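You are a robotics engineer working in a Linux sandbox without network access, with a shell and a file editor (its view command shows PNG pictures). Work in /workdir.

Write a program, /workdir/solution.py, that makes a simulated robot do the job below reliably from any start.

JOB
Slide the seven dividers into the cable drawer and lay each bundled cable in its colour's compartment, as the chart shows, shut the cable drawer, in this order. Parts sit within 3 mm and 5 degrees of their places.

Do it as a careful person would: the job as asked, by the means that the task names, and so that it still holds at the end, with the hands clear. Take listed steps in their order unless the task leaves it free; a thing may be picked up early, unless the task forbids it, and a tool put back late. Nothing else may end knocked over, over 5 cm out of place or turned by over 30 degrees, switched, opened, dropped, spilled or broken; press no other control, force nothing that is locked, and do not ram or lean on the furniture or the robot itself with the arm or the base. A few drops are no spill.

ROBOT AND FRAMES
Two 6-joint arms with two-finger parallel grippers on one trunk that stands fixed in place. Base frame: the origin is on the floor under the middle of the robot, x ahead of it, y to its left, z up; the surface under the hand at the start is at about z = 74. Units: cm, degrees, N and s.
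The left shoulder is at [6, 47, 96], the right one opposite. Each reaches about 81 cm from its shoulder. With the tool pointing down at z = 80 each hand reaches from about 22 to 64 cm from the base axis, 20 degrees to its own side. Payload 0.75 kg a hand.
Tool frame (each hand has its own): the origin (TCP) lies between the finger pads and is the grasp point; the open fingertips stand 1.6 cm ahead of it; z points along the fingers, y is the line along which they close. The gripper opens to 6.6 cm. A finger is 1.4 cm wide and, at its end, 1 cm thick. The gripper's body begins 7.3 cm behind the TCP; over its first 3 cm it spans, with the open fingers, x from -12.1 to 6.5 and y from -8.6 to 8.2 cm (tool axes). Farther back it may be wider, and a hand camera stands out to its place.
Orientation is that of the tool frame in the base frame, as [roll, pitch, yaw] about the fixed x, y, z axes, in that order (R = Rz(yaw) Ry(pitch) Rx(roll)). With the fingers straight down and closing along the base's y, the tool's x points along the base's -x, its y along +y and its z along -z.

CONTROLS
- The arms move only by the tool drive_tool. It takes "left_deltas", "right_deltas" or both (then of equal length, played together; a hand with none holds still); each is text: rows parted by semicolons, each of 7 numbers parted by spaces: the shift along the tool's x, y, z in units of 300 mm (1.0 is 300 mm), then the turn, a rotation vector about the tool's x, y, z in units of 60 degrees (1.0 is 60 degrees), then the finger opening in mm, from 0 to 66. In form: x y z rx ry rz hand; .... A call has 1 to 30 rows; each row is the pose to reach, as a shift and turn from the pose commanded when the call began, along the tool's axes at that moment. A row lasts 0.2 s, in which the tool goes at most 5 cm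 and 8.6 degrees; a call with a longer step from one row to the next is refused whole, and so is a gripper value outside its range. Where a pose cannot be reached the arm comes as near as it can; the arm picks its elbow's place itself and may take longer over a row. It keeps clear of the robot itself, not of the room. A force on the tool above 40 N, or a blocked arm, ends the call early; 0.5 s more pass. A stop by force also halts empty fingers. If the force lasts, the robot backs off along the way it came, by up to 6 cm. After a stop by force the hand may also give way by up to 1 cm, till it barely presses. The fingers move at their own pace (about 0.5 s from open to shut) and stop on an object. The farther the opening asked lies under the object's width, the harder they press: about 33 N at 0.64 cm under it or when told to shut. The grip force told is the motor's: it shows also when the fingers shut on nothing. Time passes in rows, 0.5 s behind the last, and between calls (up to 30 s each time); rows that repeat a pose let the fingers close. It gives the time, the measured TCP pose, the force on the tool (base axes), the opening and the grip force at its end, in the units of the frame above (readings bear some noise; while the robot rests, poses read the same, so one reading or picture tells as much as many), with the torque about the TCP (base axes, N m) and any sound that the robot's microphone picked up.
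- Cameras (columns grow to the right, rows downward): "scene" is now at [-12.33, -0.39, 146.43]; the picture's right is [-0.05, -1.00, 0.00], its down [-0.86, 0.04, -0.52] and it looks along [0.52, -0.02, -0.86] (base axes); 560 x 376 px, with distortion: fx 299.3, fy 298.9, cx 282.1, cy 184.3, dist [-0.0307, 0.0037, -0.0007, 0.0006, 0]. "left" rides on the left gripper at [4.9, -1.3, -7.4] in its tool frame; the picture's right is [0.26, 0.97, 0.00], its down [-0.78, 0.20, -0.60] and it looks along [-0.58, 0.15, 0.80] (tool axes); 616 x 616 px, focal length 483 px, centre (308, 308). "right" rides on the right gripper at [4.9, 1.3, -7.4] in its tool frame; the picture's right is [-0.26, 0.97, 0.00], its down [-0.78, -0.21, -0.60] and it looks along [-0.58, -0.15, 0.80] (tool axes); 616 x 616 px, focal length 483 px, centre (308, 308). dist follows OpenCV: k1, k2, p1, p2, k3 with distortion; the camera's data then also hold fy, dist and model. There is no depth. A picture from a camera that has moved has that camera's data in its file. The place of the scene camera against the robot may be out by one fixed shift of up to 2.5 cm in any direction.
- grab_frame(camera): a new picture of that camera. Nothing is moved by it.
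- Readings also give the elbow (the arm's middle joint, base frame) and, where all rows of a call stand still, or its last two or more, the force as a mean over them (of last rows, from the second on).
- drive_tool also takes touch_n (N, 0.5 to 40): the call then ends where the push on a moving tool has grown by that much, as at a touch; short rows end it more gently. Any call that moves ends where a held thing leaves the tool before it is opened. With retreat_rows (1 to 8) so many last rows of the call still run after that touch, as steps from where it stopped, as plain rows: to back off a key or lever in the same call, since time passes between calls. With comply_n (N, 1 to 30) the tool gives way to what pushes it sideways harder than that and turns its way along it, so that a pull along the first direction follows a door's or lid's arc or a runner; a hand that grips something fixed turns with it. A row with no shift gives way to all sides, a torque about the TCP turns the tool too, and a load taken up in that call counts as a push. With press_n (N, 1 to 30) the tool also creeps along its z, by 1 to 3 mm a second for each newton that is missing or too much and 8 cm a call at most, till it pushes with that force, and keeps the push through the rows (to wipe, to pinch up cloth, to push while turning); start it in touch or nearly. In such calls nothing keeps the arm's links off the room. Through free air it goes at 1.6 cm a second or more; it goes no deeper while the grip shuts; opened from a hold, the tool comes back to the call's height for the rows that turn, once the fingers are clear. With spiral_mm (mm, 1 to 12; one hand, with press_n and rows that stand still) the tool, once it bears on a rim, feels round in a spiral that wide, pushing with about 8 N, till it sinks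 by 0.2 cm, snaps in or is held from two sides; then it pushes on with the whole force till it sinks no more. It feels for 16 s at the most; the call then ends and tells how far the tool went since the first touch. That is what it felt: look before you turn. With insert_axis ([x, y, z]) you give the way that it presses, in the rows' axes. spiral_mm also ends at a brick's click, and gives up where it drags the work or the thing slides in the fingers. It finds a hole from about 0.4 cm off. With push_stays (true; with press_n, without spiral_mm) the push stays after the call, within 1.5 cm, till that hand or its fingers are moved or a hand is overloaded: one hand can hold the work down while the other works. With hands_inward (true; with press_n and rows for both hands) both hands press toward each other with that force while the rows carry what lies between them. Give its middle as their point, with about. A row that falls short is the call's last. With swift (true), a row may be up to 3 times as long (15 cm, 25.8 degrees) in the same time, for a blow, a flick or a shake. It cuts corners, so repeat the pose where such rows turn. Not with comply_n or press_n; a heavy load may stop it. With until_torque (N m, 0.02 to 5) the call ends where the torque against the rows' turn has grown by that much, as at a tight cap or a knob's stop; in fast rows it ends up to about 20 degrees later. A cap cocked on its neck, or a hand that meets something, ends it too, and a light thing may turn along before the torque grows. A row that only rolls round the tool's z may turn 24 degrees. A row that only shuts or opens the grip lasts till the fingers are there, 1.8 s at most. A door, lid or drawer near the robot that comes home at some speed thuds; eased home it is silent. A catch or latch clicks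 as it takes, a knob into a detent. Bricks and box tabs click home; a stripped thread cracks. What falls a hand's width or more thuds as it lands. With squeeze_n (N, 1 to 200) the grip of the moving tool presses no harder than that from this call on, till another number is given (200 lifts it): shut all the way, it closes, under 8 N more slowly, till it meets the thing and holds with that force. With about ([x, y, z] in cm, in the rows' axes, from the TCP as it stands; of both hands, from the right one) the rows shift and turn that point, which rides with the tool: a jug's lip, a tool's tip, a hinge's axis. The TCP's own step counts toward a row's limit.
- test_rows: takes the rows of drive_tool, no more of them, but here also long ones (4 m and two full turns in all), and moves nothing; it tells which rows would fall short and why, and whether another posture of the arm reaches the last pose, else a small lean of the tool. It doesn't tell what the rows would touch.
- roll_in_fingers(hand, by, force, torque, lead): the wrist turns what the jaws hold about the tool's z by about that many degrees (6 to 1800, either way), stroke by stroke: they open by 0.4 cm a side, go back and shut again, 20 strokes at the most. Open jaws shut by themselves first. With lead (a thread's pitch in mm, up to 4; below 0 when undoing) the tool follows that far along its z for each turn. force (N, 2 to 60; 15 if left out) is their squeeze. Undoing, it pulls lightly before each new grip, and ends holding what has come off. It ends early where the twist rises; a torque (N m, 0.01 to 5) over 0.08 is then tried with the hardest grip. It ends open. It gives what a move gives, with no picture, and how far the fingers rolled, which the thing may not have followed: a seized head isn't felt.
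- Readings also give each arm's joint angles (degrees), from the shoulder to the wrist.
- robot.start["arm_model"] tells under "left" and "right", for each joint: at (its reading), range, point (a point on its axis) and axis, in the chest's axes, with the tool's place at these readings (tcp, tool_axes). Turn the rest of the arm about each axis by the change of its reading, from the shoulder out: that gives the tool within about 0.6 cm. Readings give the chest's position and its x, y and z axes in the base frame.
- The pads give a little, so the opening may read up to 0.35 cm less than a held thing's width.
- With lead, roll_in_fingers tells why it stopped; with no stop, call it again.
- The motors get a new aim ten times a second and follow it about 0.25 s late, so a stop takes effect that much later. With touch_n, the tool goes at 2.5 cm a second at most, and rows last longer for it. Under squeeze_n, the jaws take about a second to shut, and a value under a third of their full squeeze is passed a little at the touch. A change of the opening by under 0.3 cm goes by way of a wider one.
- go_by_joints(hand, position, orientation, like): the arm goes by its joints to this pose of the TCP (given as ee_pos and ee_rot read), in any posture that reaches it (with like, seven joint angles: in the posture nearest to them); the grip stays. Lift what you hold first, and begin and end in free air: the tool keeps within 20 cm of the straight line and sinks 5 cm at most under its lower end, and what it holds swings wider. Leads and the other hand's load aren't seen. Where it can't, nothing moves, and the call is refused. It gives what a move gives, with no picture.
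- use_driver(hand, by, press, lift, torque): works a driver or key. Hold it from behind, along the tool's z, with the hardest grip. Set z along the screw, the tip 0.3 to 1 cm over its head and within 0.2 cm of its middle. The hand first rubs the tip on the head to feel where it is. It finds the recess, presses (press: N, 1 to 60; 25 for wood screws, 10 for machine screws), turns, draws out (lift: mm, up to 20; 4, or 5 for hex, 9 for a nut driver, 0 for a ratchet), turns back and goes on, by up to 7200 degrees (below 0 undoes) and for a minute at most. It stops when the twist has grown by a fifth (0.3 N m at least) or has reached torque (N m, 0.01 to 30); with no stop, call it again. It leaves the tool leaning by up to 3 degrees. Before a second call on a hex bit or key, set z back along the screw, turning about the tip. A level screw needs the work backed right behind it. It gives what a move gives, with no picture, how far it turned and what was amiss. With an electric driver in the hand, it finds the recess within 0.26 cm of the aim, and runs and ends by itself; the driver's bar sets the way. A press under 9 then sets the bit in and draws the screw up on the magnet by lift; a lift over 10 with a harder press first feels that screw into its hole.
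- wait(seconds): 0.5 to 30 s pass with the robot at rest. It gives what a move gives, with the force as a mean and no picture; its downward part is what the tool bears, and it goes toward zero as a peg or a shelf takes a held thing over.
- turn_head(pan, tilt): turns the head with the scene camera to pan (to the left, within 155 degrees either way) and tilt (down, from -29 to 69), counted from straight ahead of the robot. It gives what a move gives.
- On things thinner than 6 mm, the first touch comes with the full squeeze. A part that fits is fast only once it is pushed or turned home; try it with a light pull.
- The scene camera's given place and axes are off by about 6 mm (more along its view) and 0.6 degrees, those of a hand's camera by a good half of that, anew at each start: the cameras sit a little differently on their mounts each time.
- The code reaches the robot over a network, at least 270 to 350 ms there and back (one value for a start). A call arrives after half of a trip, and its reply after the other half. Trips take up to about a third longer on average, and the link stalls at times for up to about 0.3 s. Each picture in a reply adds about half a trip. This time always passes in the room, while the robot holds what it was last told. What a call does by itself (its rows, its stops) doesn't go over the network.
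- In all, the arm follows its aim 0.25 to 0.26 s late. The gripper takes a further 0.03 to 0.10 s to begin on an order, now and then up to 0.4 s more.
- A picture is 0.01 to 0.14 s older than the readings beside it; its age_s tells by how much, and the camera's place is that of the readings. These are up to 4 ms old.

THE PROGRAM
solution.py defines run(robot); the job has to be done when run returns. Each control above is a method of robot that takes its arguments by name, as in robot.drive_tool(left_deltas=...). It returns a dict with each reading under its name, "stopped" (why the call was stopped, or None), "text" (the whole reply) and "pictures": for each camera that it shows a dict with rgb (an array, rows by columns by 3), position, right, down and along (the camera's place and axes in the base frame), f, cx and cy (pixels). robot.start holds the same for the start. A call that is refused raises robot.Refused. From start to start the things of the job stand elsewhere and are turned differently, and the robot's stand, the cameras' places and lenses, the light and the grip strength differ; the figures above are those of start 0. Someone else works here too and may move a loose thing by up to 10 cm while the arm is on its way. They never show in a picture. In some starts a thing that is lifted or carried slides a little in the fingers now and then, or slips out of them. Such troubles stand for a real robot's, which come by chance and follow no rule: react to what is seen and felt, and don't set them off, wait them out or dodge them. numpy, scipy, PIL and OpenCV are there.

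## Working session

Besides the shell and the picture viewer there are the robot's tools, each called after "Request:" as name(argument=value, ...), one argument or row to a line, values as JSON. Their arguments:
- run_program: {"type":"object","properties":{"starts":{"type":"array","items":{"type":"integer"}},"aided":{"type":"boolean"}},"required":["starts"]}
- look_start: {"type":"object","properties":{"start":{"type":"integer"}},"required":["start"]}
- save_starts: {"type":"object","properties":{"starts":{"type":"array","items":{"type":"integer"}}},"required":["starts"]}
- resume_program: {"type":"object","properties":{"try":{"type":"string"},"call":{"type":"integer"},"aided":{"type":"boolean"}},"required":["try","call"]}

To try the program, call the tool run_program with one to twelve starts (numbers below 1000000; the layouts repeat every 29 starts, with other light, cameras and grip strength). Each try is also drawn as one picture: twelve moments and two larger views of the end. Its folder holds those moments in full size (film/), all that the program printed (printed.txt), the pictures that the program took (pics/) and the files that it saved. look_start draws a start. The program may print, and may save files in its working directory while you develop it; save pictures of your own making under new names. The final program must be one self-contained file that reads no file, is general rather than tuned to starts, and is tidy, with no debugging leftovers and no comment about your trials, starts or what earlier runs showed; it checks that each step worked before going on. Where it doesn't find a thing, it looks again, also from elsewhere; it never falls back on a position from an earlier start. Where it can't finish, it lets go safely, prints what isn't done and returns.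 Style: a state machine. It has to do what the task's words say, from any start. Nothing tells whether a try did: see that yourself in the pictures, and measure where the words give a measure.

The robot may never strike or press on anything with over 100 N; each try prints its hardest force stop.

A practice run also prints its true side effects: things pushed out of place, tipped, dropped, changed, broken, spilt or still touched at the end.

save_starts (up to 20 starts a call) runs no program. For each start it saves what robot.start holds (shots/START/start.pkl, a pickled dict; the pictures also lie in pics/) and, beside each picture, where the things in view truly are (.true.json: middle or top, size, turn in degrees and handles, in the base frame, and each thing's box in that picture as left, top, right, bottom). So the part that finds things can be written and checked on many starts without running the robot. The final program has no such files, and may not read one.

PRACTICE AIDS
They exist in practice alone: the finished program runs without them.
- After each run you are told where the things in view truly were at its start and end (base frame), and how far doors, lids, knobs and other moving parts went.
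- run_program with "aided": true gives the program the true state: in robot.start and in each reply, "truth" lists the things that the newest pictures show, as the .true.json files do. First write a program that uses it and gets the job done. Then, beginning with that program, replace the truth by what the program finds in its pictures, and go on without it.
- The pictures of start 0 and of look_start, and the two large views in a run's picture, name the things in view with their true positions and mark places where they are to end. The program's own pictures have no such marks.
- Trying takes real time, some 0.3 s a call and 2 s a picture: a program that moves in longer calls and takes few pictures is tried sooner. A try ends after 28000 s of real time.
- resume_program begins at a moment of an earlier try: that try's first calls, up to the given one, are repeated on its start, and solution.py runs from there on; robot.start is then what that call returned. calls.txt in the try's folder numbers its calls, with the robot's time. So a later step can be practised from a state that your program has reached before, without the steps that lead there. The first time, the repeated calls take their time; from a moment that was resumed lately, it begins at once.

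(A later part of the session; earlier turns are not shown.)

```bash
cd /workdir && wc -l src/*.py && cat dev/build.sh dev/lg.sh && cat src/j_job.py
```

```text
    75 src/a_head.py
    46 src/b_kin.py
    82 src/c_shapes.py
    54 src/c_z_room.py
   150 src/d_vision.py
    82 src/e_drawer.py
    63 src/f_divider.py
   129 src/f_z_colour.py
    79 src/f_zz_scene.py
   116 src/f_zzz_stray.py
   298 src/g_arm.py
   227 src/h_dividers.py
   122 src/i_cables.py
   610 src/j_job.py
  2133 total
#!/bin/sh
cd /workdir && cat src/*.py > dev/base.py && cat dev/base.py dev/spy.py "$@" > solution.py && python3 -m py_compile solution.py && (python3 -m pyflakes solution.py 2>/dev/null | grep -v redefinition; true)
#!/bin/sh
# lg.sh run from to : condensed log
grep -v -E "^  (cable|neutrals|depth|chart|drawer|calibrated|track)|^  rack \[|^(choose|calibrate|survey|recover|leave_divider|lift_divider|carry_divider) |^    seat" /workdir/runs/$1/log.txt | sed -E 's/ +/ /g; s/\[ /[/g; s/ \]/]/g; s/array//g; s/drive_tool 0\] //; s/\(the readings.*//; s/; the commanded.*//' | cut -c1-${4:-170} | sed -n "$2,$3p"
# ------------------------------------------------------------------ the job

HEAD_POSES = ((0, 50), (18, 54), (-18, 54), (0, 60))
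MOST_SETBACKS = 16

# Views of the drawer for calibrating the left arm: (point looked at, yaws, leans, distance).
CALIBRATION_VIEWS = (((0, 10, 2), (-50, -40, -30), (30, 20, 10), 44),
                     ((0, 14, 2), (10, 0, -10, -20), (20, 30, 10), 36),
                     ((0, 18, 2), (-15, -25, -40), (8, 18, 30), 28),
                     ((2, 14, 2), (-55, -45), (22, 30, 40), 28),
                     ((2, 17, 2), (-25, -35, -45), (38, 30), 22),
                     ((2, 8, 2), (0, -12, -24, -36, -48), (30, 40), 25))


class Job:
    """The state machine.  Each state is a method that returns the next state, or None at the end."""

    def __init__(self, robot):
        self.robot, self.room = robot, Room()
        self.arms = [Arm(robot, side, self.room) for side in ('left', 'right')]
        self.room.put('table', np.eye(4), [TABLE])
        self.room.put('stand', np.eye(4), STAND)
        self.room.put('unseen', np.eye(4), [box(20, 50, -70, 70, 0, 82), box(50, 90, -70, 70, 0, 84)])
        self.open_drawer = self.head_error = self.order = self.table = self.rack = None
        self.uncalibrated, self.depth, self.pushes, self.is_shut = list(self.arms), 0.0, 0, False
        self.slots, self.filled, self.cables, self.laid, self.blocked = list(range(7)), [], {}, [], []
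        self.arm = self.groove = self.colour = self.spot = self.stray = self.last_seen = None
        self.misses, self.passes, self.stray_waits, self.gentle_grips = 0, 0, False, {}

    def run(self):
        state, setbacks = self.survey, 0
        while state:
            log(state.__name__, self.robot.n, self.robot.t)  #dbg
            try:
                state = state()
            except (Setback, self.robot.Refused) as trouble:
                print(f'{state.__name__}: {trouble}')
                log('SETBACK', state.__name__, trouble, self.robot.n); save_state(self)  #dbg
                setbacks, self.misses = setbacks + 1, self.misses + 1
                state = self.recover if setbacks < MOST_SETBACKS else self.give_up if state != self.give_up else None
        self.report()

    def report(self):
        undone = [f'the divider of groove {k + 1}' for k in range(7) if k not in self.filled]
        undone += [f'the {colour} cable' for colour in COLOURS if colour not in self.laid]
        undone += [] if self.is_shut else ['shutting the drawer']
        print('Not done: ' + ', '.join(undone) if undone else 'Done.')

    # What is known of the room

    @property
    def drawer(self):
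        return self.open_drawer @ pose([self.depth, 0, 0])

    def furniture(self):
        """The drawer and its cabinet, as things that hide others."""
        return [(self.drawer, DRAWER_SOLIDS + [HANDLE]), (self.open_drawer, [CABINET, CHART])]

    def refresh_room(self):
        self.room.remove('unseen')
        for name, (T, solids) in zip(('drawer', 'cabinet'), self.furniture()):
            self.room.put(name, T, solids)
        self.room.put('dividers', self.drawer, divider_solids(self.filled))
        if self.rack is not None:
            self.room.put('rack', self.rack, rack_solids(self.slots))
        self.room.put('stray', self.stray, [] if self.stray is None else [DIVIDER_BOX])
        for colour in COLOURS:
            self.room.remove(colour)
        for colour, cable in self.cables.items():
            self.room.put(colour, cable, [CABLE_BOX])

    def other(self, arm):
        return self.arms[1 - self.arms.index(arm)]

    def engage(self, arm):
        """Make this the working arm; the other one gets out of its way."""
        self.other(arm).park()
        self.arm = arm
        return arm

    def head_picture(self, pan, tilt):
        self.robot.turn_head(pan=pan, tilt=tilt)
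        picture = Picture(self.robot.grab_frame(camera='scene')['pictures']['scene'])
        if self.head_error is not None:
            picture.camera = picture.camera @ self.head_error
        dump('scene', picture)  #dbg
        return picture

    def sight_drawer(self, picture):
        """The drawer's pose as a hand's picture shows it, or None; notes it if the drawer has slid."""
        for slide in (0.4, 2.5, 8):
            drawer = track_drawer(picture, self.drawer, self.filled, slide)
            if drawer is not None:
                depth = (inverse(self.open_drawer) @ drawer)[0, 3]
                self.depth = depth if depth > 0.5 else 0.0
                self.refresh_room()
                return drawer
        return None

    # Finding things

    def survey(self):
        """Look over the table from the head, from one head pose after another until all is found."""
        for arm in sorted(self.arms, key=lambda a: a is not self.arm):
            arm.park()
        for pan, tilt in HEAD_POSES:
            picture = self.head_picture(pan, tilt)
            if self.find_drawer(picture) and self.find_loose_things(picture):
                return self.calibrate if self.uncalibrated else self.choose
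        raise Setback('not everything is in sight')

    def find_drawer(self, picture):
        if self.open_drawer is None:
            found = locate_drawer(picture)
            if found is None:
                return False
            self.open_drawer, self.head_error = found[0], inverse(picture.camera) @ found[1]
            picture.camera = found[1]
        depth = depth_of(picture, self.open_drawer)
        if depth is not None and abs(depth - self.depth) > 1.2:
            self.depth = depth if depth > 1.2 else 0.0
        self.order = self.order or read_chart(picture, self.open_drawer)
        return self.order is not None

    def find_loose_things(self, picture):
        rack = locate_rack(picture, self.slots, self.furniture())
        if rack is not None and (self.rack is None or np.abs(rack - self.rack)[:2, [0, 3]].dot([14, 1]).max() > 1.5):
            self.rack = rack
        hands = [(arm.pose, hand_solids(arm.gap)) for arm in self.arms]
        plan = Plan(picture, pose([46, 0, CABLE_Z]), 27, 68, 0.3, self.furniture() + hands)
        self.table = plan.keep_to_table()
        self.cables = find_cables(plan, self.loose_colours())
        self.refresh_room()
        return rack is not None or not self.slots if len(self.filled) < 7 else len(self.cables) == len(self.loose_colours())

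    def loose_colours(self):
        """The colours of the cables that are neither laid nor in a hand."""
        holding = len(self.filled) == 7 and any(arm.held is not None for arm in self.arms)
        return [colour for colour in COLOURS if colour not in self.laid and not (holding and colour == self.colour)]

    def calibrate(self):
        """Learn where an arm's hand and camera truly are by looking at the drawer from several postures."""
        arm, pictures = self.engage(self.uncalibrated[0]), []
        for target, yaws, leans, distance in CALIBRATION_VIEWS:
            attitudes = [attitude(yaw * arm.sign, lean) for yaw in yaws for lean in leans]
            q = arm.viewpoint(apply(self.drawer, np.multiply(target, [1, arm.sign, 1])), attitudes, distance)
            if q is not None:
                arm.travel(q, OPEN)
                pictures.append(arm.look())
        mount = fit_mount(pictures, arm.mount, arm.gap) if pictures else None
        if mount is None:
            raise Setback(f'the {arm.side} camera does not show its fingers')
        arm.mount = mount
        dump('calibrate', arm.side, mount, arm.gap, self.drawer, *pictures)  #dbg
        for _ in range(2):
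            sightings = []
            for picture in pictures:
                picture.mask_fingers(mount, arm.gap)
                fit = fit_drawer(picture, inverse(arm.pose_at(picture.joints) @ mount) @ self.drawer, self.order)
                sightings += [(picture.joints, self.drawer @ inverse(fit.T))] if fit else []
            errors = arm.calibrate(sightings) if len(sightings) >= 3 else np.zeros(0)
            log('  calibrated', len(pictures), errors, arm.offsets, arm.shift)  #dbg
        if (errors < 0.5).sum() < 3:
            raise Setback(f'the {arm.side} camera does not show the drawer well enough')
        self.uncalibrated.remove(arm)
        self.room.put('stand', pose(arm.shift), STAND)
        return self.calibrate if self.uncalibrated else self.choose

    def choose(self):
        """Go on with the first step of the job that is not done."""
        self.refresh_room()
        if self.depth > 0 and not self.blocked and len(self.laid) < len(COLOURS):
            return self.reopen
        for arm in self.arms:
            if arm.held is not None:
                self.arm = arm
                return self.lay_cable if len(self.filled) == 7 else self.carry_divider
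        if len(self.filled) + len(self.slots) < 7 and not (self.slots and self.stray_waits):
            return self.find_stray
        if len(self.filled) < 7:
            return self.take_divider
        if len(self.laid) < len(COLOURS):
            return self.take_cable if self.cables else self.survey
        return self.shut

    def nearest_arms(self, T):
        return sorted(self.arms, key=lambda arm: -arm.sign * T[1, 3])

    def pick_plan(self, plans):
        """The first of these plans; after setbacks a later one, so that the same thing is not tried over and over."""
        plans = list(itertools.islice(plans, 1 + self.misses // 2))
        return plans[-1] if plans else None

    # Dividers

    def empty_grooves(self):
        return [groove for groove in range(7) if groove not in self.filled]

    def fitting_grips(self, arm):
        """The grips with which this arm can fill some empty groove, those for the leftmost first."""
        for groove, grip in itertools.product(self.empty_grooves(), FITTING_GRIPS):
            if fitting_posture(arm, self.drawer, groove, inverse(grip)) is not None:
                yield grip

    def divider_plans(self, dividers, arms, movable=()):
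        """Ways to take a divider, which is given in each pose that it may be faced in: (arm, pose, grip, posture).

        Those that may brush the movable things come last."""
        for ignore, arm in itertools.product(((), movable) if movable else [()], arms):
            face_grips = [*itertools.islice(self.fitting_grips(arm), 2), *PLAIN_GRIPS]
            ways = [(divider, grip) for grip in face_grips for divider in dividers if (divider @ grip)[2, 2] < -0.6]
            ways += [way for pair in zip(*([(d, grip) for grip in cross_grips(d)] for d in dividers[:2])) for way in pair]
            for divider, grip in ways:
                q = taking_posture(arm, divider, grip, ignore=ignore)
                if q is not None:
                    yield arm, divider, grip, q

    def take_divider(self):
        """Find the leftmost divider in the rack and close on it; if it is not there twice, count it as a stray."""
        divider = self.rack @ in_slot(self.slots[0])
        arms = self.nearest_arms(divider)
        arm = self.engage(next(self.divider_plans([divider], arms, ['stray']), arms)[0])
        arm.travel(side_view(arm, divider), OPEN)
        rack, score = fit_rack(arm.look(), self.rack, self.slots, 8, self.furniture())
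        log('  rack', self.slots[0], to_vector(inverse(self.rack) @ rack)[[0, 1, 5]], round(float(score), 2), 'true', true_offset(arm, rack @ in_slot(self.slots[0])))  #dbg
        if score < 0.3 or np.linalg.norm((rack - self.rack)[:3, 3]) > 2:
            raise Setback('the rack is not where it was')
        self.rack = rack
        self.refresh_room()
        plan = self.pick_plan(self.divider_plans([rack @ in_slot(self.slots[0])], [arm], ['stray']))
        if plan is None:
            raise Setback('the next divider is out of reach')
        try:
            take_divider(*plan)
        except Setback:
            if self.misses:
                self.last_seen = rack @ in_slot(self.slots.pop(0))
            raise
        self.slots.pop(0)
        return self.lift_divider

    def lift_divider(self):
        self.passes, self.stray_waits = 0, False
        self.refresh_room()
        self.arm.rise(5)
        return self.carry_divider

    def look_down_on(self, point):
        """Pictures of a place on the table from several sides, by the hand that gets the most of them."""
        sides = ((-60, -45, -30), (60, 45, 30), (0, -15, 15))
        views = {arm: [q for yaws in sides for q in [arm.viewpoint(point, [
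            attitude(yaw - 11 * arm.sign, lean) for yaw in yaws for lean in (0, -10, 10, 20, 30)], 30)] if q is not None]
            for arm in self.nearest_arms(pose(point))}
        arm, pictures = self.engage(max(views, key=lambda a: len(views[a]))), []
        for q in views[arm]:
            arm.travel(q, OPEN)
            pictures.append(arm.look())
        return pictures

    def stray_places(self):
        """Where to look for a missing divider: where it was last seen, where the head sees spare wood, and elsewhere."""
        yield self.last_seen
        for arm in self.arms:
            arm.park()
        picture = self.head_picture(*HEAD_POSES[0])
        picture.free &= picture.outline_of(np.c_[self.table, np.full(len(self.table), TABLE_Z)])
        yield search_divider([picture], pose([45, 0, TABLE_Z + 2]), 60, *self.known_things())[0]
        yield from (self.rack, self.drawer @ pose([0, 12, 0]), self.drawer @ pose([0, -12, 0]))

    def known_things(self):
        """All that may hide a stray divider, and those of these things that could be taken for one."""
        wooden = [(self.rack, rack_solids(self.slots)[1:]), (self.drawer, divider_solids(self.filled)), (self.open_drawer, [CHART])]
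        return wooden + self.furniture() + [(self.rack, [RACK_BLOCK])], wooden

    def find_stray(self):
        """Search for a divider that is neither in the rack nor in a groove."""
        self.stray = None
        for place in self.stray_places():
            place = level(place, TABLE_Z + 2)
< truncated lines 301-328 >
...""
        arm = self.arm
        if not see_held_divider(arm, arm.look()):
            log('   not seen')  #dbg
        for self.groove in self.empty_grooves() if suits_fitting(arm.held) else []:
            q = fitting_posture(arm, self.drawer, self.groove, arm.held)
            if q is not None:
                self.engage(arm).travel(q)
                return self.fit_divider
        return self.hand_over

    def hand_over(self):
        """Hold the divider out across the middle; the other hand takes it by a free edge."""
        giver, taker = self.arm, self.other(self.arm)
        self.passes += 1
        if self.passes % 5 == 0:
            raise Setback('neither hand gets a grip that suits a groove')
        grip = next(self.fitting_grips(taker), PLAIN_GRIPS[0])
        for giving, place in handovers(giver, taker, grip, self.open_drawer[0, 3] - 21):
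            q = giver.posture_for([giving, giving @ pose([0, 0, -7])], 1.5)
            if q is not None and taking_posture(taker, place, grip, 0) is not None and side_view(taker, place) is not None:
                break
        else:
            raise Setback('the hands cannot meet')
        faced = inverse(giver.held) @ inverse(giving) @ place
        log('  pass', giver.side, place[:3, 3], eul(place), q)  #dbg
        giver.travel(q)
        see_held_divider(giver, giver.look())
        giver.move(place @ inverse(giver.held @ faced))
        divider = giver.pose @ giver.held @ faced
        self.room.put('given', divider, [DIVIDER_BOX])
        self.room.put('hand', giver.pose, hand_solids(giver.gap))
        self.arm = taker
        taker.travel(side_view(taker, divider), OPEN)
        divider = sight_divider(taker, divider, WIDE_SEARCH, [1, 1, 1, 2, 2, 2])
        self.room.put('given', divider, [DIVIDER_BOX])
        take_divider(taker, divider, grip, taking_posture(taker, divider, grip, 0))
        self.arm = giver
        giver.let_go(giver.gap + 1.5)
        giver.move(giver.pose @ pose([0, 0, -3]), giver.pose @ pose([0, 0, -7]))
        self.room.put('hand', taker.pose, hand_solids(taker.gap))
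        self.engage(taker)
        self.room.remove('hand')
        self.room.remove('given')
        return self.carry_divider

    def fit_divider(self):
        Insertion(self.arm, self.drawer, self.groove, self.filled).run()
        return self.leave_divider

    def leave_divider(self):
        arm = self.arm
        self.last_seen = arm.pose @ arm.held
        arm.let_go(2.0)
        self.room.put('dividers', self.drawer, divider_solids(self.filled + [self.groove]))
        arm.move(arm.pose @ pose([0, 0, -1.5]), shifted(arm.pose, [-2, 0, 5]), touching=True)
        return self.check_divider

    def look_into_drawer(self, y, height=11):
        """A picture by the working hand from above the drawer's front, about this far to the left in it."""
        arm = self.arm
        views = (self.drawer @ pose([-7 - k / 2, y + arm.sign * k / 2, height], attitude(-arm.sign * k, lean))
                 for k in range(0, 20, 2) for lean in (20, 30))
        arm.travel(next((q for q in (arm.posture_for([T], 2, gap=OPEN) for T in views) if q is not None), None), OPEN)
        return arm.look()

    def check_divider(self):
        """See that the divider stands on the floor in its groove; if two views show it high, press it home."""
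        arm, groove, high = self.arm, self.groove, []
        for offset, height in ((6.5, 11), (5, 13), (8, 11), (-3, 12)):
            picture = self.look_into_drawer(np.clip(groove_y(groove) + arm.sign * offset, -23, 23), height)
            drawer = self.sight_drawer(picture)
            self.room.put('dividers', self.drawer, divider_solids(self.filled + [groove]))
            feet = None if drawer is None else seat_of(picture, drawer, groove, self.filled)
            log('  DIVIDER', groove, arm.side, feet, 'true', true_divider(arm, groove))  #dbg
            if feet is not None and feet.max() < 0.25:
                self.filled.append(groove)
                self.misses = 0
                return self.choose
            high += [] if feet is None else [feet]
            if len(high) == 2:
                return self.press_home(drawer, np.mean(high, axis=0))
        raise Setback('the divider does not show in its groove')

    def press_home(self, drawer, feet):
        self.passes += 1
        if self.passes % 5 == 0:
            raise Setback('the divider does not go down to the floor')
        arm, grip = self.arm, FITTING_GRIPS[1]
        slope = math.degrees((feet[0] - feet[1]) / DIVIDER[0])
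        divider = drawer @ in_groove(self.groove, 0, feet.mean()) @ pose(rotation=turn('y', slope))
        take_divider(arm, divider, grip, arm.posture_for([divider @ grip @ STAND_OFF, divider @ grip], gap=opening_for(grip)))
        arm.move(drawer @ in_groove(self.groove, -0.4, -0.4) @ inverse(arm.held), step=0.3, touching=True)
        return self.leave_divider

    # Cables

    def compartment(self, colour, drawer=None):
        return (self.drawer if drawer is None else drawer) @ in_compartment(self.order.index(colour))

    def direct_plan(self, colour, cable):
        """How one arm can take this cable straight to its compartment: (arm, grip, picking); or None."""
        if colour not in self.gentle_grips:
            self.gentle_grips[colour] = laying_grips(self.nearest_arms(self.compartment(colour)), self.compartment(colour))
        options = ((arm, grip, picking(arm, cable, grip, colour)) for arm, grip in self.gentle_grips[colour])
        return next((option for option in options if option[2]), None)

    def free_spots(self):
        """Places on the table where a cable would lie well clear of all else, the most central first."""
        outline = box_points(CABLE_BOX, 1.0)
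        for y in (0, 4, -4, 8, -8, 12, -12, 17, -17, 22, -22, 28, -28):
            for back, yaw in ((21, 0), (24, 0), (22, 45), (22, -45), (21, 90), (26, 90)):
                spot = pose([self.open_drawer[0, 3] - back, y, CABLE_Z], turn('z', yaw))
                points = apply(spot, outline)
                if (self.room.clearance(points, ('table',)) > 1.5 and
                        min(cv2.pointPolygonTest(self.table, tuple(p), True) for p in points[:, :2]) > 2):
                    yield spot

    def relay_plan(self, colour):
        """How a cable can be moved to a place from which it gets to its compartment: (arm, grip, picking, place); or None."""
        cable = self.cables[colour]
        grips = [(arm, cable_grip(arm, lean, roll)) for roll in (0, 6, 12, 16) for arm in self.nearest_arms(cable)
                 for lean in (15, 5, 25, 35, 44)]
        options = ((arm, grip, picking(arm, cable, grip, colour)) for arm, grip in grips)
        picks = list(itertools.islice((option for option in options if option[2]), 6))
        self.room.remove(colour)
        try:
            for spot in self.free_spots() if picks else []:
                if self.depth > 0 or self.direct_plan(colour, spot):
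                    for (arm, grip, pick), faced in itertools.product(picks, (spot, spot @ END_FOR_END)):
                        if laying(arm, faced, inverse(grip), TABLE_DROPS):
                            return arm, grip, pick, faced
            return None
        finally:
            self.refresh_room()

    def cable_plans(self):
        waiting = [colour for colour in self.order if colour in self.cables]
        for colour in [] if self.blocked else waiting:
            plan = self.direct_plan(colour, self.cables[colour])
            if plan:
                yield colour, *plan, None
        for colour in self.blocked or waiting:
            plan = self.relay_plan(colour) if colour in self.cables else None
            if plan:
                yield colour, *plan

    def take_cable(self):
        """Pick up a cable: one that can go straight to its compartment if there is one, else one to move nearer."""
        plan = next(self.cable_plans(), None)
        if plan is None and not self.blocked:
            return self.make_room
        if plan is None:
            self.blocked = []
            raise Setback('no cable can be reached')
        colour, arm, grip, (q, guess, opening, way), self.spot = plan
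        log('  plan', colour, arm.side, to_vector(grip)[[0, 2]], grip[:3, 2], opening, 'spot', None if self.spot is None else self.spot[:2, 3])  #dbg
        self.engage(arm).travel(q, opening)
        cable = sight_cable(arm, guess, colour, self.furniture())
        self.cables[colour], off = cable, to_vector(inverse(guess) @ cable)
        if np.linalg.norm(off[:3]) > 1.3 or abs(off[5]) > 10:
            return self.choose
        self.colour = colour
        del self.cables[colour]
        self.refresh_room()
        take_cable(arm, cable, grip)
        arm.move(*(shifted(cable @ grip, shift) for shift in way), step=1.0)
        return self.lay_cable

    def lay_cable(self):
        arm, colour = self.arm, self.colour
        place, drops = (self.compartment(colour), DRAWER_DROPS) if self.spot is None else (self.spot, TABLE_DROPS)
        plan = laying(arm, place, arm.held, drops, arm.gap)
        if plan is None:
            return self.put_aside
        q, let_go = plan
        self.engage(arm).travel(q)
        if self.spot is None:
            picture, believed = arm.look(), self.drawer
            picture.mask(arm.pose @ arm.held, [CABLE_BOX])
            drawer = self.sight_drawer(picture)
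            if self.depth > 0:
                return self.choose
            let_go = let_go if drawer is None else drawer @ inverse(believed) @ let_go
        log('  drop', to_vector(inverse(place) @ let_go)[:3])  #dbg
        set_down(arm, let_go)
        if self.spot is None:
            return self.check_cable
        self.cables[colour] = self.spot
        self.blocked = [other for other in self.blocked if other != colour]
        return self.choose

    def put_aside(self):
        self.put_down(self.arm)
        raise Setback(f'the {self.colour} cable could not be laid as it was held')

    def put_down(self, arm):
        """Set what this hand holds on a free part of the table, the way up that it is."""
        for spot, flip in itertools.product(self.free_spots(), FLIPS):
            let_go = pose(spot[:3, 3], spot[:3, :3] @ flip[:3, :3])
            hand = let_go @ inverse(arm.held)
            hand[2, 3] += TABLE_Z + 0.3 - apply(hand, np.r_[arm.load, hand_points(arm.gap)])[:, 2].min()
            q = arm.posture_for([shifted(hand, [0, 0, 5]), hand]) if hand[2, 2] < -0.5 else None
            if q is not None:
                self.engage(arm).travel(q)
                return set_down(arm, hand @ arm.held)
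        raise Setback('there is no room to put anything down')

    def check_cable(self):
        """See that the cable lies in its compartment, front to back."""
        colour = self.colour
        picture = self.look_into_drawer(compartment_y(self.order.index(colour)))
        drawer = self.sight_drawer(picture)
        drawer = self.drawer if drawer is None else drawer
        place = self.compartment(colour, drawer)
        cable, score = fit_cable(picture, place, colour, 1.5, 18, [(drawer, [FRONT_PANEL])])
        off = to_vector(inverse(place) @ cable)
        log('  CABLE', colour, self.arm.side, off[[0, 1, 5]], round(float(score), 2), 'true', true_laid(self.arm, colour))  #dbg
        if score < 0.2 or abs(off[0]) > 2.6 or abs(off[1]) > 1.6:
            raise Setback(f'the {colour} cable does not lie in its compartment')
        self.laid.append(colour)
        self.misses = 0
        return self.choose

    # The drawer

    def slide(self, depth):
        """Ease the drawer to this depth, feeling for the stop at either end, and note where it gets to."""
        plan = sliding([arm for arm in self.nearest_arms(self.drawer) if arm.held is None], self.open_drawer, self.depth, depth)
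        if plan is None:
            raise Setback('the drawer is out of reach')
        arm, q, start, end, retreat = plan
        sense = np.sign(depth - self.depth)
        onward = sense * self.open_drawer[:3, 0]
        self.engage(arm).travel(q, SHUT)
        arm.move(start, step=1.0)
        if abs(depth - self.depth) > 2:
            arm.move(shifted(end, -2 * onward), step=0.8, touching=True)
        arm.move(shifted(end, -0.3 * onward), step=0.2, touching=True)
        for beyond in (0.1, 0.45, 0.8, 1.15) if depth in (0, TRAVEL) and not arm.stopped else ():
            before = arm.pose
            arm.move(shifted(end, beyond * onward), step=0.15, touching=True)
            log('  felt', beyond, (arm.pose - before)[:3, 3] @ onward, arm.force)  #dbg
            if (arm.pose - before)[:3, 3] @ onward < 0.18 or arm.stopped:
                break
        short = (end - arm.pose)[:3, 3] @ onward
        log('  slid', depth, 'short', short, 'F', arm.force)  #dbg
        arm.move(shifted(arm.pose, retreat * [0.5, 0.5, 0]), shifted(arm.pose, retreat), step=1.0, touching=True)
        self.depth = depth if short < 0.7 else depth - sense * short
        self.refresh_room()

    def make_room(self):
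        """Push the drawer part of the way in, to get at cables that lie against its front."""
        self.pushes += 1
        if self.pushes > 3:
            raise Setback('no cable can be reached')
        self.slide(8.0)
        self.blocked = list(self.cables)
        return self.choose

    def reopen(self):
        self.slide(0.0)
        self.sight_drawer(self.look_into_drawer(9 * self.arm.sign))
        if self.depth > 0:
            raise Setback('the drawer has not come fully open')
        return self.choose

    def shut(self):
        self.slide(TRAVEL)
        self.arm.park()
        seen = depth_of(self.head_picture(*HEAD_POSES[0]), self.open_drawer)
        if self.depth < TRAVEL or (seen is not None and seen < TRAVEL - 1.8):
            raise Setback('the drawer stops short of shut')
        self.is_shut = True
        return None

    # Trouble

    def recover(self):
        """Get the hands free of whatever they are near, then look at everything again."""
        for arm in sorted(self.arms, key=lambda a: a is not self.arm):
            self.last_seen = self.last_seen if arm.held is None else arm.pose @ arm.held
            if arm.held is None or arm.gap < 0.1:
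                arm.let_go(max(arm.gap, arm.opening, 1.5) if arm.gap < 1 else min(OPEN, arm.gap + LETTING_GO))
            if arm.pose[2, 3] < FLOOR_Z + 9:
                arm.rise(5)
        self.room.remove('hand')
        self.room.remove('given')
        return self.survey

    def give_up(self):
        """Lay down whatever is held and stand clear."""
        for arm in sorted(self.arms, key=lambda a: a is not self.arm):
            if arm.held is not None and arm.gap > 0.1:
                self.put_down(arm)
            arm.park()
        return None


def run(robot):
    robot = Spy(robot)  #dbg
    job = Job(robot)  #dbg
    return dev_run(job)  #dbg
    Job(robot).run()
```

```bash
cd /workdir && cat src/a_head.py src/g_arm.py
```

```text
"""Fit seven dividers into the cable drawer, sort eight cables into it and shut it.

Lengths are in cm and angles in degrees; poses are 4x4 matrices.  A hand's pose is that of the
point midway between its fingertips, with the tool's axes.
"""
import copy
import itertools
import math

import cv2
import numpy as np
from scipy.optimize import least_squares, linear_sum_assignment
from scipy.spatial.transform import Rotation


# ------------------------------------------------------------------ geometry

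def turn(axis, angle):
    c, s = math.cos(math.radians(angle)), math.sin(math.radians(angle))
    return np.array({'x': [[1, 0, 0], [0, c, -s], [0, s, c]],
                     'y': [[c, 0, s], [0, 1, 0], [-s, 0, c]],
                     'z': [[c, -s, 0], [s, c, 0], [0, 0, 1]]}[axis])


def pose(position=(0, 0, 0), rotation=None):
    T = np.eye(4)
    T[:3, 3] = position
    if rotation is not None:
        T[:3, :3] = rotation
    return T


def inverse(T):
    return pose(-T[:3, :3].T @ T[:3, 3], T[:3, :3].T)


def apply(T, points):
    return np.asarray(points, float) @ T[:3, :3].T + T[:3, 3]


def to_vector(T):
    """Shift and rotation vector of a pose."""
    return np.r_[T[:3, 3], Rotation.from_matrix(T[:3, :3]).as_rotvec(degrees=True)]


def from_vector(v):
    return pose(v[:3], Rotation.from_rotvec(np.array(v[3:]), degrees=True).as_matrix())


def shifted(T, by):
    return pose(by) @ T


def blend(A, B, part):
    return A @ from_vector(part * to_vector(inverse(A) @ B))


def wrap(angle, period=360.0):
    return (angle + period / 2) % period - period / 2


def heading(v):
    return math.degrees(math.atan2(v[1], v[0]))


def level(T, z):
    """The upright pose at height z that lies under this one."""
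    return pose([*T[:2, 3], z], turn('z', heading(T[:3, 0])))


def attitude(yaw=0.0, lean=0.0, roll=0.0):
    """Fingers down, then leant so that they point ahead, rolled to the left, and yawed."""
    return turn('z', yaw) @ turn('x', roll) @ turn('y', 180 - lean)


# ------------------------------------------------------------------ the arms

OPEN, SHUT = 6.6, 0.0
TCP = pose([0, 0, -TCP_TO_TIP])
TIP_OFFSET = pose([0.4, 0, -0.1])
NOTHING = np.zeros((0, 3))
STRETCHED = 27


class Setback(Exception):
    """A step did not work as meant; the state machine decides what to do about it."""


class Arm:
    """One arm.  Its poses are in the world frame, once it has been calibrated against the drawer."""

    def __init__(self, robot, side, room):
        self.robot, self.side, self.room, self.sign = robot, side, room, 1 if side == 'left' else -1
        self.take(robot.start)
        first = robot.start.get('pictures', {}).get(side) or robot.grab_frame(camera=side)['pictures'][side]
        self.read_mount = inverse(forward(side, self.joints)) @ Picture(first).camera
        self.mount = inverse(TIP_OFFSET) @ self.read_mount
        self.offsets, self.shift = np.zeros(6), np.zeros(3)
        self.aim = forward(side, self.joints)
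        self.sense, self.bias = np.zeros(6), np.zeros((2, 6))
        self.opening, self.load, self.held, self.stopped = OPEN, NOTHING, None, None
        self.random = np.random.default_rng(0)

    def take(self, reply):
        """Note the readings of a reply."""
        self.gap = reply[f'{self.side}_finger_gap']
        self.force = np.array(reply[f'{self.side}_force'])
        self.joints = np.delete(reply[f'{self.side}_joint angles'], 2) * JOINT_SIGNS[self.side]
        rotation = Rotation.from_euler('xyz', reply[f'{self.side}_ee_rot'], degrees=True).as_matrix()
        self.read = pose(reply[f'{self.side}_ee_pos'], rotation) @ inverse(TCP)
        self.refine_joints(self.read)

    def refine_joints(self, read):
        finer = nearest_posture(self.side, read, self.joints)
        if finer is not None and np.abs(finer - self.joints).max() < 2:
            self.joints = finer

    def pose_at(self, q):
        return shifted(forward(self.side, q + self.offsets), self.shift) @ TIP_OFFSET

    @property
    def pose(self):
        return self.pose_at(self.joints)

    def postures(self, T):
        found = postures(self.side, shifted(T @ inverse(TIP_OFFSET), -self.shift))
        return [q - self.offsets for q in found if in_range(q - self.offsets)]

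    def look(self, fingers=(-1, 1)):
        picture = Picture(self.robot.grab_frame(camera=self.side)['pictures'][self.side])
        self.refine_joints(picture.camera @ inverse(self.read_mount))
        picture.joints, picture.camera = self.joints, self.pose @ self.mount
        picture.mask_fingers(self.mount, self.gap, fingers)
        return picture

    def calibrate(self, sightings):
        """Fit the joints' zero errors and the shoulder's place to (joint angles, true camera pose) pairs.

        Returns the distance that is left for each pair."""
        def errors(x):
            self.offsets, self.shift = x[:6], x[6:]
            return np.array([to_vector(inverse(self.pose_at(q)) @ camera @ inverse(self.mount)) for q, camera in sightings])

        def misfit(x):
            return np.r_[(errors(x) / np.repeat([0.15, 0.3], 3)).ravel(), x / [1.2, 0.7, 0.7, 4, 4, 4, 2, 2, 1]]

        return np.linalg.norm(errors(least_squares(misfit, np.zeros(9), loss='soft_l1').x)[:, :3], axis=1)

    # Planning

    def next_posture(self, T, q):
        """The posture next to q for this pose; with the wrist nearly straight, one that comes close to it."""
        exact = min(self.postures(T), key=lambda other: np.abs(other - q).sum(), default=None)
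        if exact is not None and np.abs(exact - q).max() < 15:
            return exact
        if abs(q[4]) > 25:
            return None

        def misfit(other):
            return np.r_[to_vector(inverse(T) @ self.pose_at(other)) * np.repeat([10, 1], 3), 0.1 * (other - q)]

        near = least_squares(misfit, q, method='lm', xtol=1e-4).x
        return near if in_range(near) and np.abs(misfit(near)[:6]).max() < 3 else None

    def line(self, start, goals, step=2.0):
        """Postures along straight lines through the goals, or None if the arm cannot follow them."""
        path, T = [start], self.pose_at(start)
        for goal in goals:
            v = to_vector(inverse(T) @ goal)
            count = int(np.ceil(max(np.linalg.norm(v[:3]) / step, np.linalg.norm(v[3:]) / 5, 0.1)))
            for k in range(1, count + 1):
                path.append(self.next_posture(blend(T, goal, k / count), path[-1]))
                if path[-1] is None:
                    return None
            T = goal
        return path[1:]

    def sweep(self, corners):
        """Postures along straight lines in joint space, near enough to each other to be rows of a call."""
        path = [corners[0]]
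        for start, end in zip(corners, corners[1:]):
            count = 1 + int(np.abs(end - start).max() / 7)
            while True:
                leg = np.linspace(start, end, count + 1)
                poses = [forward(self.side, q) @ TCP for q in leg]
                steps = np.array([to_vector(inverse(A) @ B) for A, B in zip(poses, poses[1:])]).reshape(-1, 2, 3)
                excess = (np.linalg.norm(steps, axis=2) / [3.6, 6.8]).max()
                if excess <= 1:
                    break
                count = 1 + int(count * excess)
            path += list(leg[1:])
        return path[1:]

    def clearance(self, path, gap=None, load=None, ignore=()):
        """For each posture, the room that is left around the arm, the hand and what it carries."""
        hand = np.concatenate([hand_points(self.gap if gap is None else gap), self.load if load is None else load])
        joints = np.array([elbow_and_wrist(self.side, q) for q in path]) + self.shift
        forearm = joints[:, :1] + np.linspace(0, 1, 8)[:, None] * (joints[:, 1:] - joints[:, :1])
        return np.minimum(self.room.clearance(np.array([apply(self.pose_at(q), hand) for q in path]), ignore),
                          self.room.clearance(forearm, ignore) - LINK_RADIUS)

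    def posture_for(self, goals, margin=0.0, **shape):
        """The handiest posture at the first goal from which the arm gets through the others, or None."""
        for q in sorted(self.postures(goals[0]), key=lambda q: abs(q[3]) + 0.3 * abs(q[5])):
            path = self.line(q, goals)
            if path and min(p[2] for p in path) > STRETCHED and self.clearance(path, **shape).min() > margin:
                return q
        return None

    def strain(self, T):
        """How near this pose brings the arm to being stretched, folded, twisted or straight in the wrist."""
        return min((max(0, 35 - abs(q[4])) / 8 + max(0, 55 - q[2], q[2] - 135) / 15 + abs(q[3]) / 90 + abs(q[5]) / 180
                    for q in self.postures(T)), default=np.inf)

    def viewpoint(self, target, attitudes, distance=24.0):
        """A posture, in the first of the attitudes that is free, with the target in sight clear of the fingers."""
        for R in attitudes:
            q = self.posture_for([pose(target - R @ apply(self.mount, np.array([0, -0.25, 1]) * distance), R)], 2.0, gap=OPEN)
            if q is not None:
                return q
        return None

    def raised(self, q, height):
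        """The posture whose wrist stands higher by this much, with the wrist's joints as they are."""
        lifted = self.postures(shifted(self.pose_at(q), [0, 0, height]))
        return np.r_[lifted[0][:3], q[3:]] if lifted else q + [0, -height, 0, 0, 0, 0]

    def detours(self, start, goal, tries):
        yield []
        for height in (4, 8, 14):
            yield from ([self.raised((start + goal) / 2, height)], [self.raised(start, height), self.raised(goal, height)])
        for spread in np.linspace(0.3, 1.5, tries):
            middle = (start + goal) / 2 + [0, -8, 0, 0, 0, 0] + self.random.normal(0, [15, 15, 15, 25, 25, 25]) * spread
            middle = np.clip(middle, JOINT_LOW + 1, JOINT_HIGH - 1)
            yield [self.raised(start, 4), middle, self.raised(goal, 4)] if self.random.random() < 0.5 else [middle]

    def free_paths(self, goal):
        """Paths to this posture that keep a margin, which narrows towards their ends."""
        ends = self.clearance([self.joints, goal])
        for margin, tries in ((3.0, 20), (1.5, 60), (0.7, 150)):
            for vias in self.detours(self.joints, goal, tries):
                path = self.sweep([self.joints, *vias, goal])
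                growth = 0.1 * margin * (np.arange(len(path)) - 1)
                needed = np.minimum(margin, np.minimum(ends[0] + growth, ends[1] + growth[::-1]))
                if all(map(in_range, vias)) and (self.clearance(path) > needed).all():
                    yield path

    def swing(self, path):
        """How far a path swings the hand's load back towards the robot, or high above the table."""
        x, _, z = np.array([(self.pose_at(q) @ self.held)[:3, 3] for q in path]).T
        return max(0, min(x[0], x[-1], 33) - x.min() - 2) + max(0, z.max() - max(z[0], z[-1], 102) - 2) / 2

    def route(self, goal):
        """A free path to this posture; with a load, one that swings it as little as can be found."""
        options = []
        for path in itertools.islice(self.free_paths(goal), 20):
            options.append((0 if self.held is None else self.swing(path), path))
            if options[-1][0] == 0:
                break
        if not options:
            raise Setback(f'the {self.side} arm finds no free way')
        return min(options, key=lambda option: option[0])[1]

    # Moving

    def lag(self, q, sense):
        """How far gravity and friction leave each joint from its aim when it moves in this sense."""
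        upper = UPPER_ARM * np.sin(np.radians(q[1] + ELBOW_OFFSET)) / 30
        weight = forward(self.side, q) @ [0, 0, -13, 1]
        fore = (weight[:3] - SHOULDERS[self.side]) @ turn('z', q[0])[:, 0] / 30 - upper
        load = 0.78 * upper + 0.57 * fore
        wrist = [forward(self.side, q)[2, 2] - forward(self.side, q + np.eye(6)[j])[2, 2] for j in (3, 4)]
        sag = np.array([0, load, 0.37, 31 * wrist[0], 33 * wrist[1], 0])
        friction = np.array([0.15, 0.36 + 0.38 * abs(load), 0.36, 0.1, 0.13, 0.07])
        return sag - sense * friction + self.bias[(sense > 0).astype(int), range(6)]

    def drive(self, aims, opening=None, **options):
        """Send the aims as rows.  Returns whether they ran to their end."""
        self.opening = self.opening if opening is None else opening
        aims = subdivided([self.aim] + aims)
        for first in range(0, len(aims), 30):
            batch = aims[first:first + 30]
            rows = [to_vector(inverse(self.aim @ TCP) @ T @ TCP) / np.repeat([30, 60], 3) for T in batch]
            text = ';'.join(' '.join(f'{x:.6f}' for x in row) + f' {10 * self.opening:.1f}' for row in rows)
            reply = self.robot.drive_tool(**{f'{self.side}_deltas': text}, **options)
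            self.take(reply)
            self.stopped = reply['stopped']
            finished = not self.stopped and 'out of reach' not in reply['text']
            self.aim = batch[-1] if finished else self.read
            if self.held is not None and (self.gap < 0.1 or 'left the tool' in str(self.stopped)):
                raise Setback(f'the {self.side} hand lost what it held')
            if not finished:
                return False
        return True

    def follow(self, path, opening=None, touching=False, **options):
        """Drive through the postures, allowing for the joints' lag."""
        aims, turning = [], self.joints
        start = self.joints  #dbg
        for q in path:
            moving = np.abs(q - turning) > [0.05, 0.1, 0.1, 0.15, 0.15, 0.15]
            self.sense, turning = np.where(moving, np.sign(q - turning), self.sense), np.where(moving, q, turning)
            aims.append(forward(self.side, q - self.lag(q, self.sense)))
        finished = self.drive(aims + aims[-1:], opening, **options)
        dump('follow', self.side, np.array(path), start, self.joints, self.sense, self.bias.copy(), touching, finished, np.array([q - self.lag(q, self.sense) for q in path[-1:]]))  #dbg
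        if finished and not touching:
            error = np.clip(self.joints - path[-1], -0.6, 0.6)
            self.bias[(self.sense > 0).astype(int), range(6)] += error * [0.6, 0.6, 0.6, 0.25, 0.25, 0.25]
        return finished

    def move(self, *goals, step=2.0, touching=False, **options):
        """Go in straight lines through the goals; only a move that is meant to touch may end early."""
        path = self.line(self.joints, goals, step)
        if path is None:
            raise Setback(f'the {self.side} arm cannot get there')
        if not self.follow(path, touching=touching, **options) and not touching:
            raise Setback(f'the {self.side} arm was stopped')

    def settle(self, goal, within=0.2, tries=3):
        """Correct until the fingertips are within this distance of the goal."""
        for _ in range(tries):
            if np.linalg.norm(self.pose[:3, 3] - goal[:3, 3]) > within:
                self.move(goal)

    def travel(self, q, opening=None):
        """Go through free air to this posture."""
        if q is None:
            raise Setback(f'the {self.side} arm cannot get there')
        for _ in range(2):
            finished = self.follow(self.route(q) + [q], opening)
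            if finished and (np.abs(self.joints - q) < [5, 5, 5, 30, 8, 30]).all():
                return
            log('   travel off', self.joints, q)  #dbg
            if self.stopped:
                break
        raise Setback(f'the {self.side} arm was held up on its way')

    def rise(self, height):
        """Go straight up, as far towards this height as the arm can."""
        for part in (1, 0.6, 0.3):
            path = self.line(self.joints, [shifted(self.pose, [0, 0, part * height])], 1.0)
            if path:
                self.follow(path, touching=True)
                return

    def park(self):
        """Stand by the arm's own shoulder, clear of the other arm and of the head's view."""
        T = pose([22, 45 * self.sign, 104], attitude())
        if np.linalg.norm(self.pose[:3, 3] - T[:3, 3]) > 6:
            self.travel(self.posture_for([T], load=NOTHING))

    def grip(self, opening, **options):
        self.drive([self.aim] * 3, opening, **options)

    def hold(self, held, solid):
        """Note that a thing of this shape sits in the hand with this pose."""
        self.held, self.load = from_vector(to_vector(held)), apply(held, box_points(solid, 2.5))

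    def let_go(self, opening):
        self.held, self.load = None, NOTHING
        self.grip(opening)


def subdivided(poses):
    """The poses after the first, with more put in wherever a step is too long for one row."""
    rows = []
    for A, B in zip(poses, poses[1:]):
        step = to_vector(inverse(A @ TCP) @ B @ TCP)
        count = 1 + int(max(np.linalg.norm(step[:3]) / 4.8, np.linalg.norm(step[3:]) / 8.3))
        rows += [blend(A, B, k / count) for k in range(1, count + 1)]
    return rows
```

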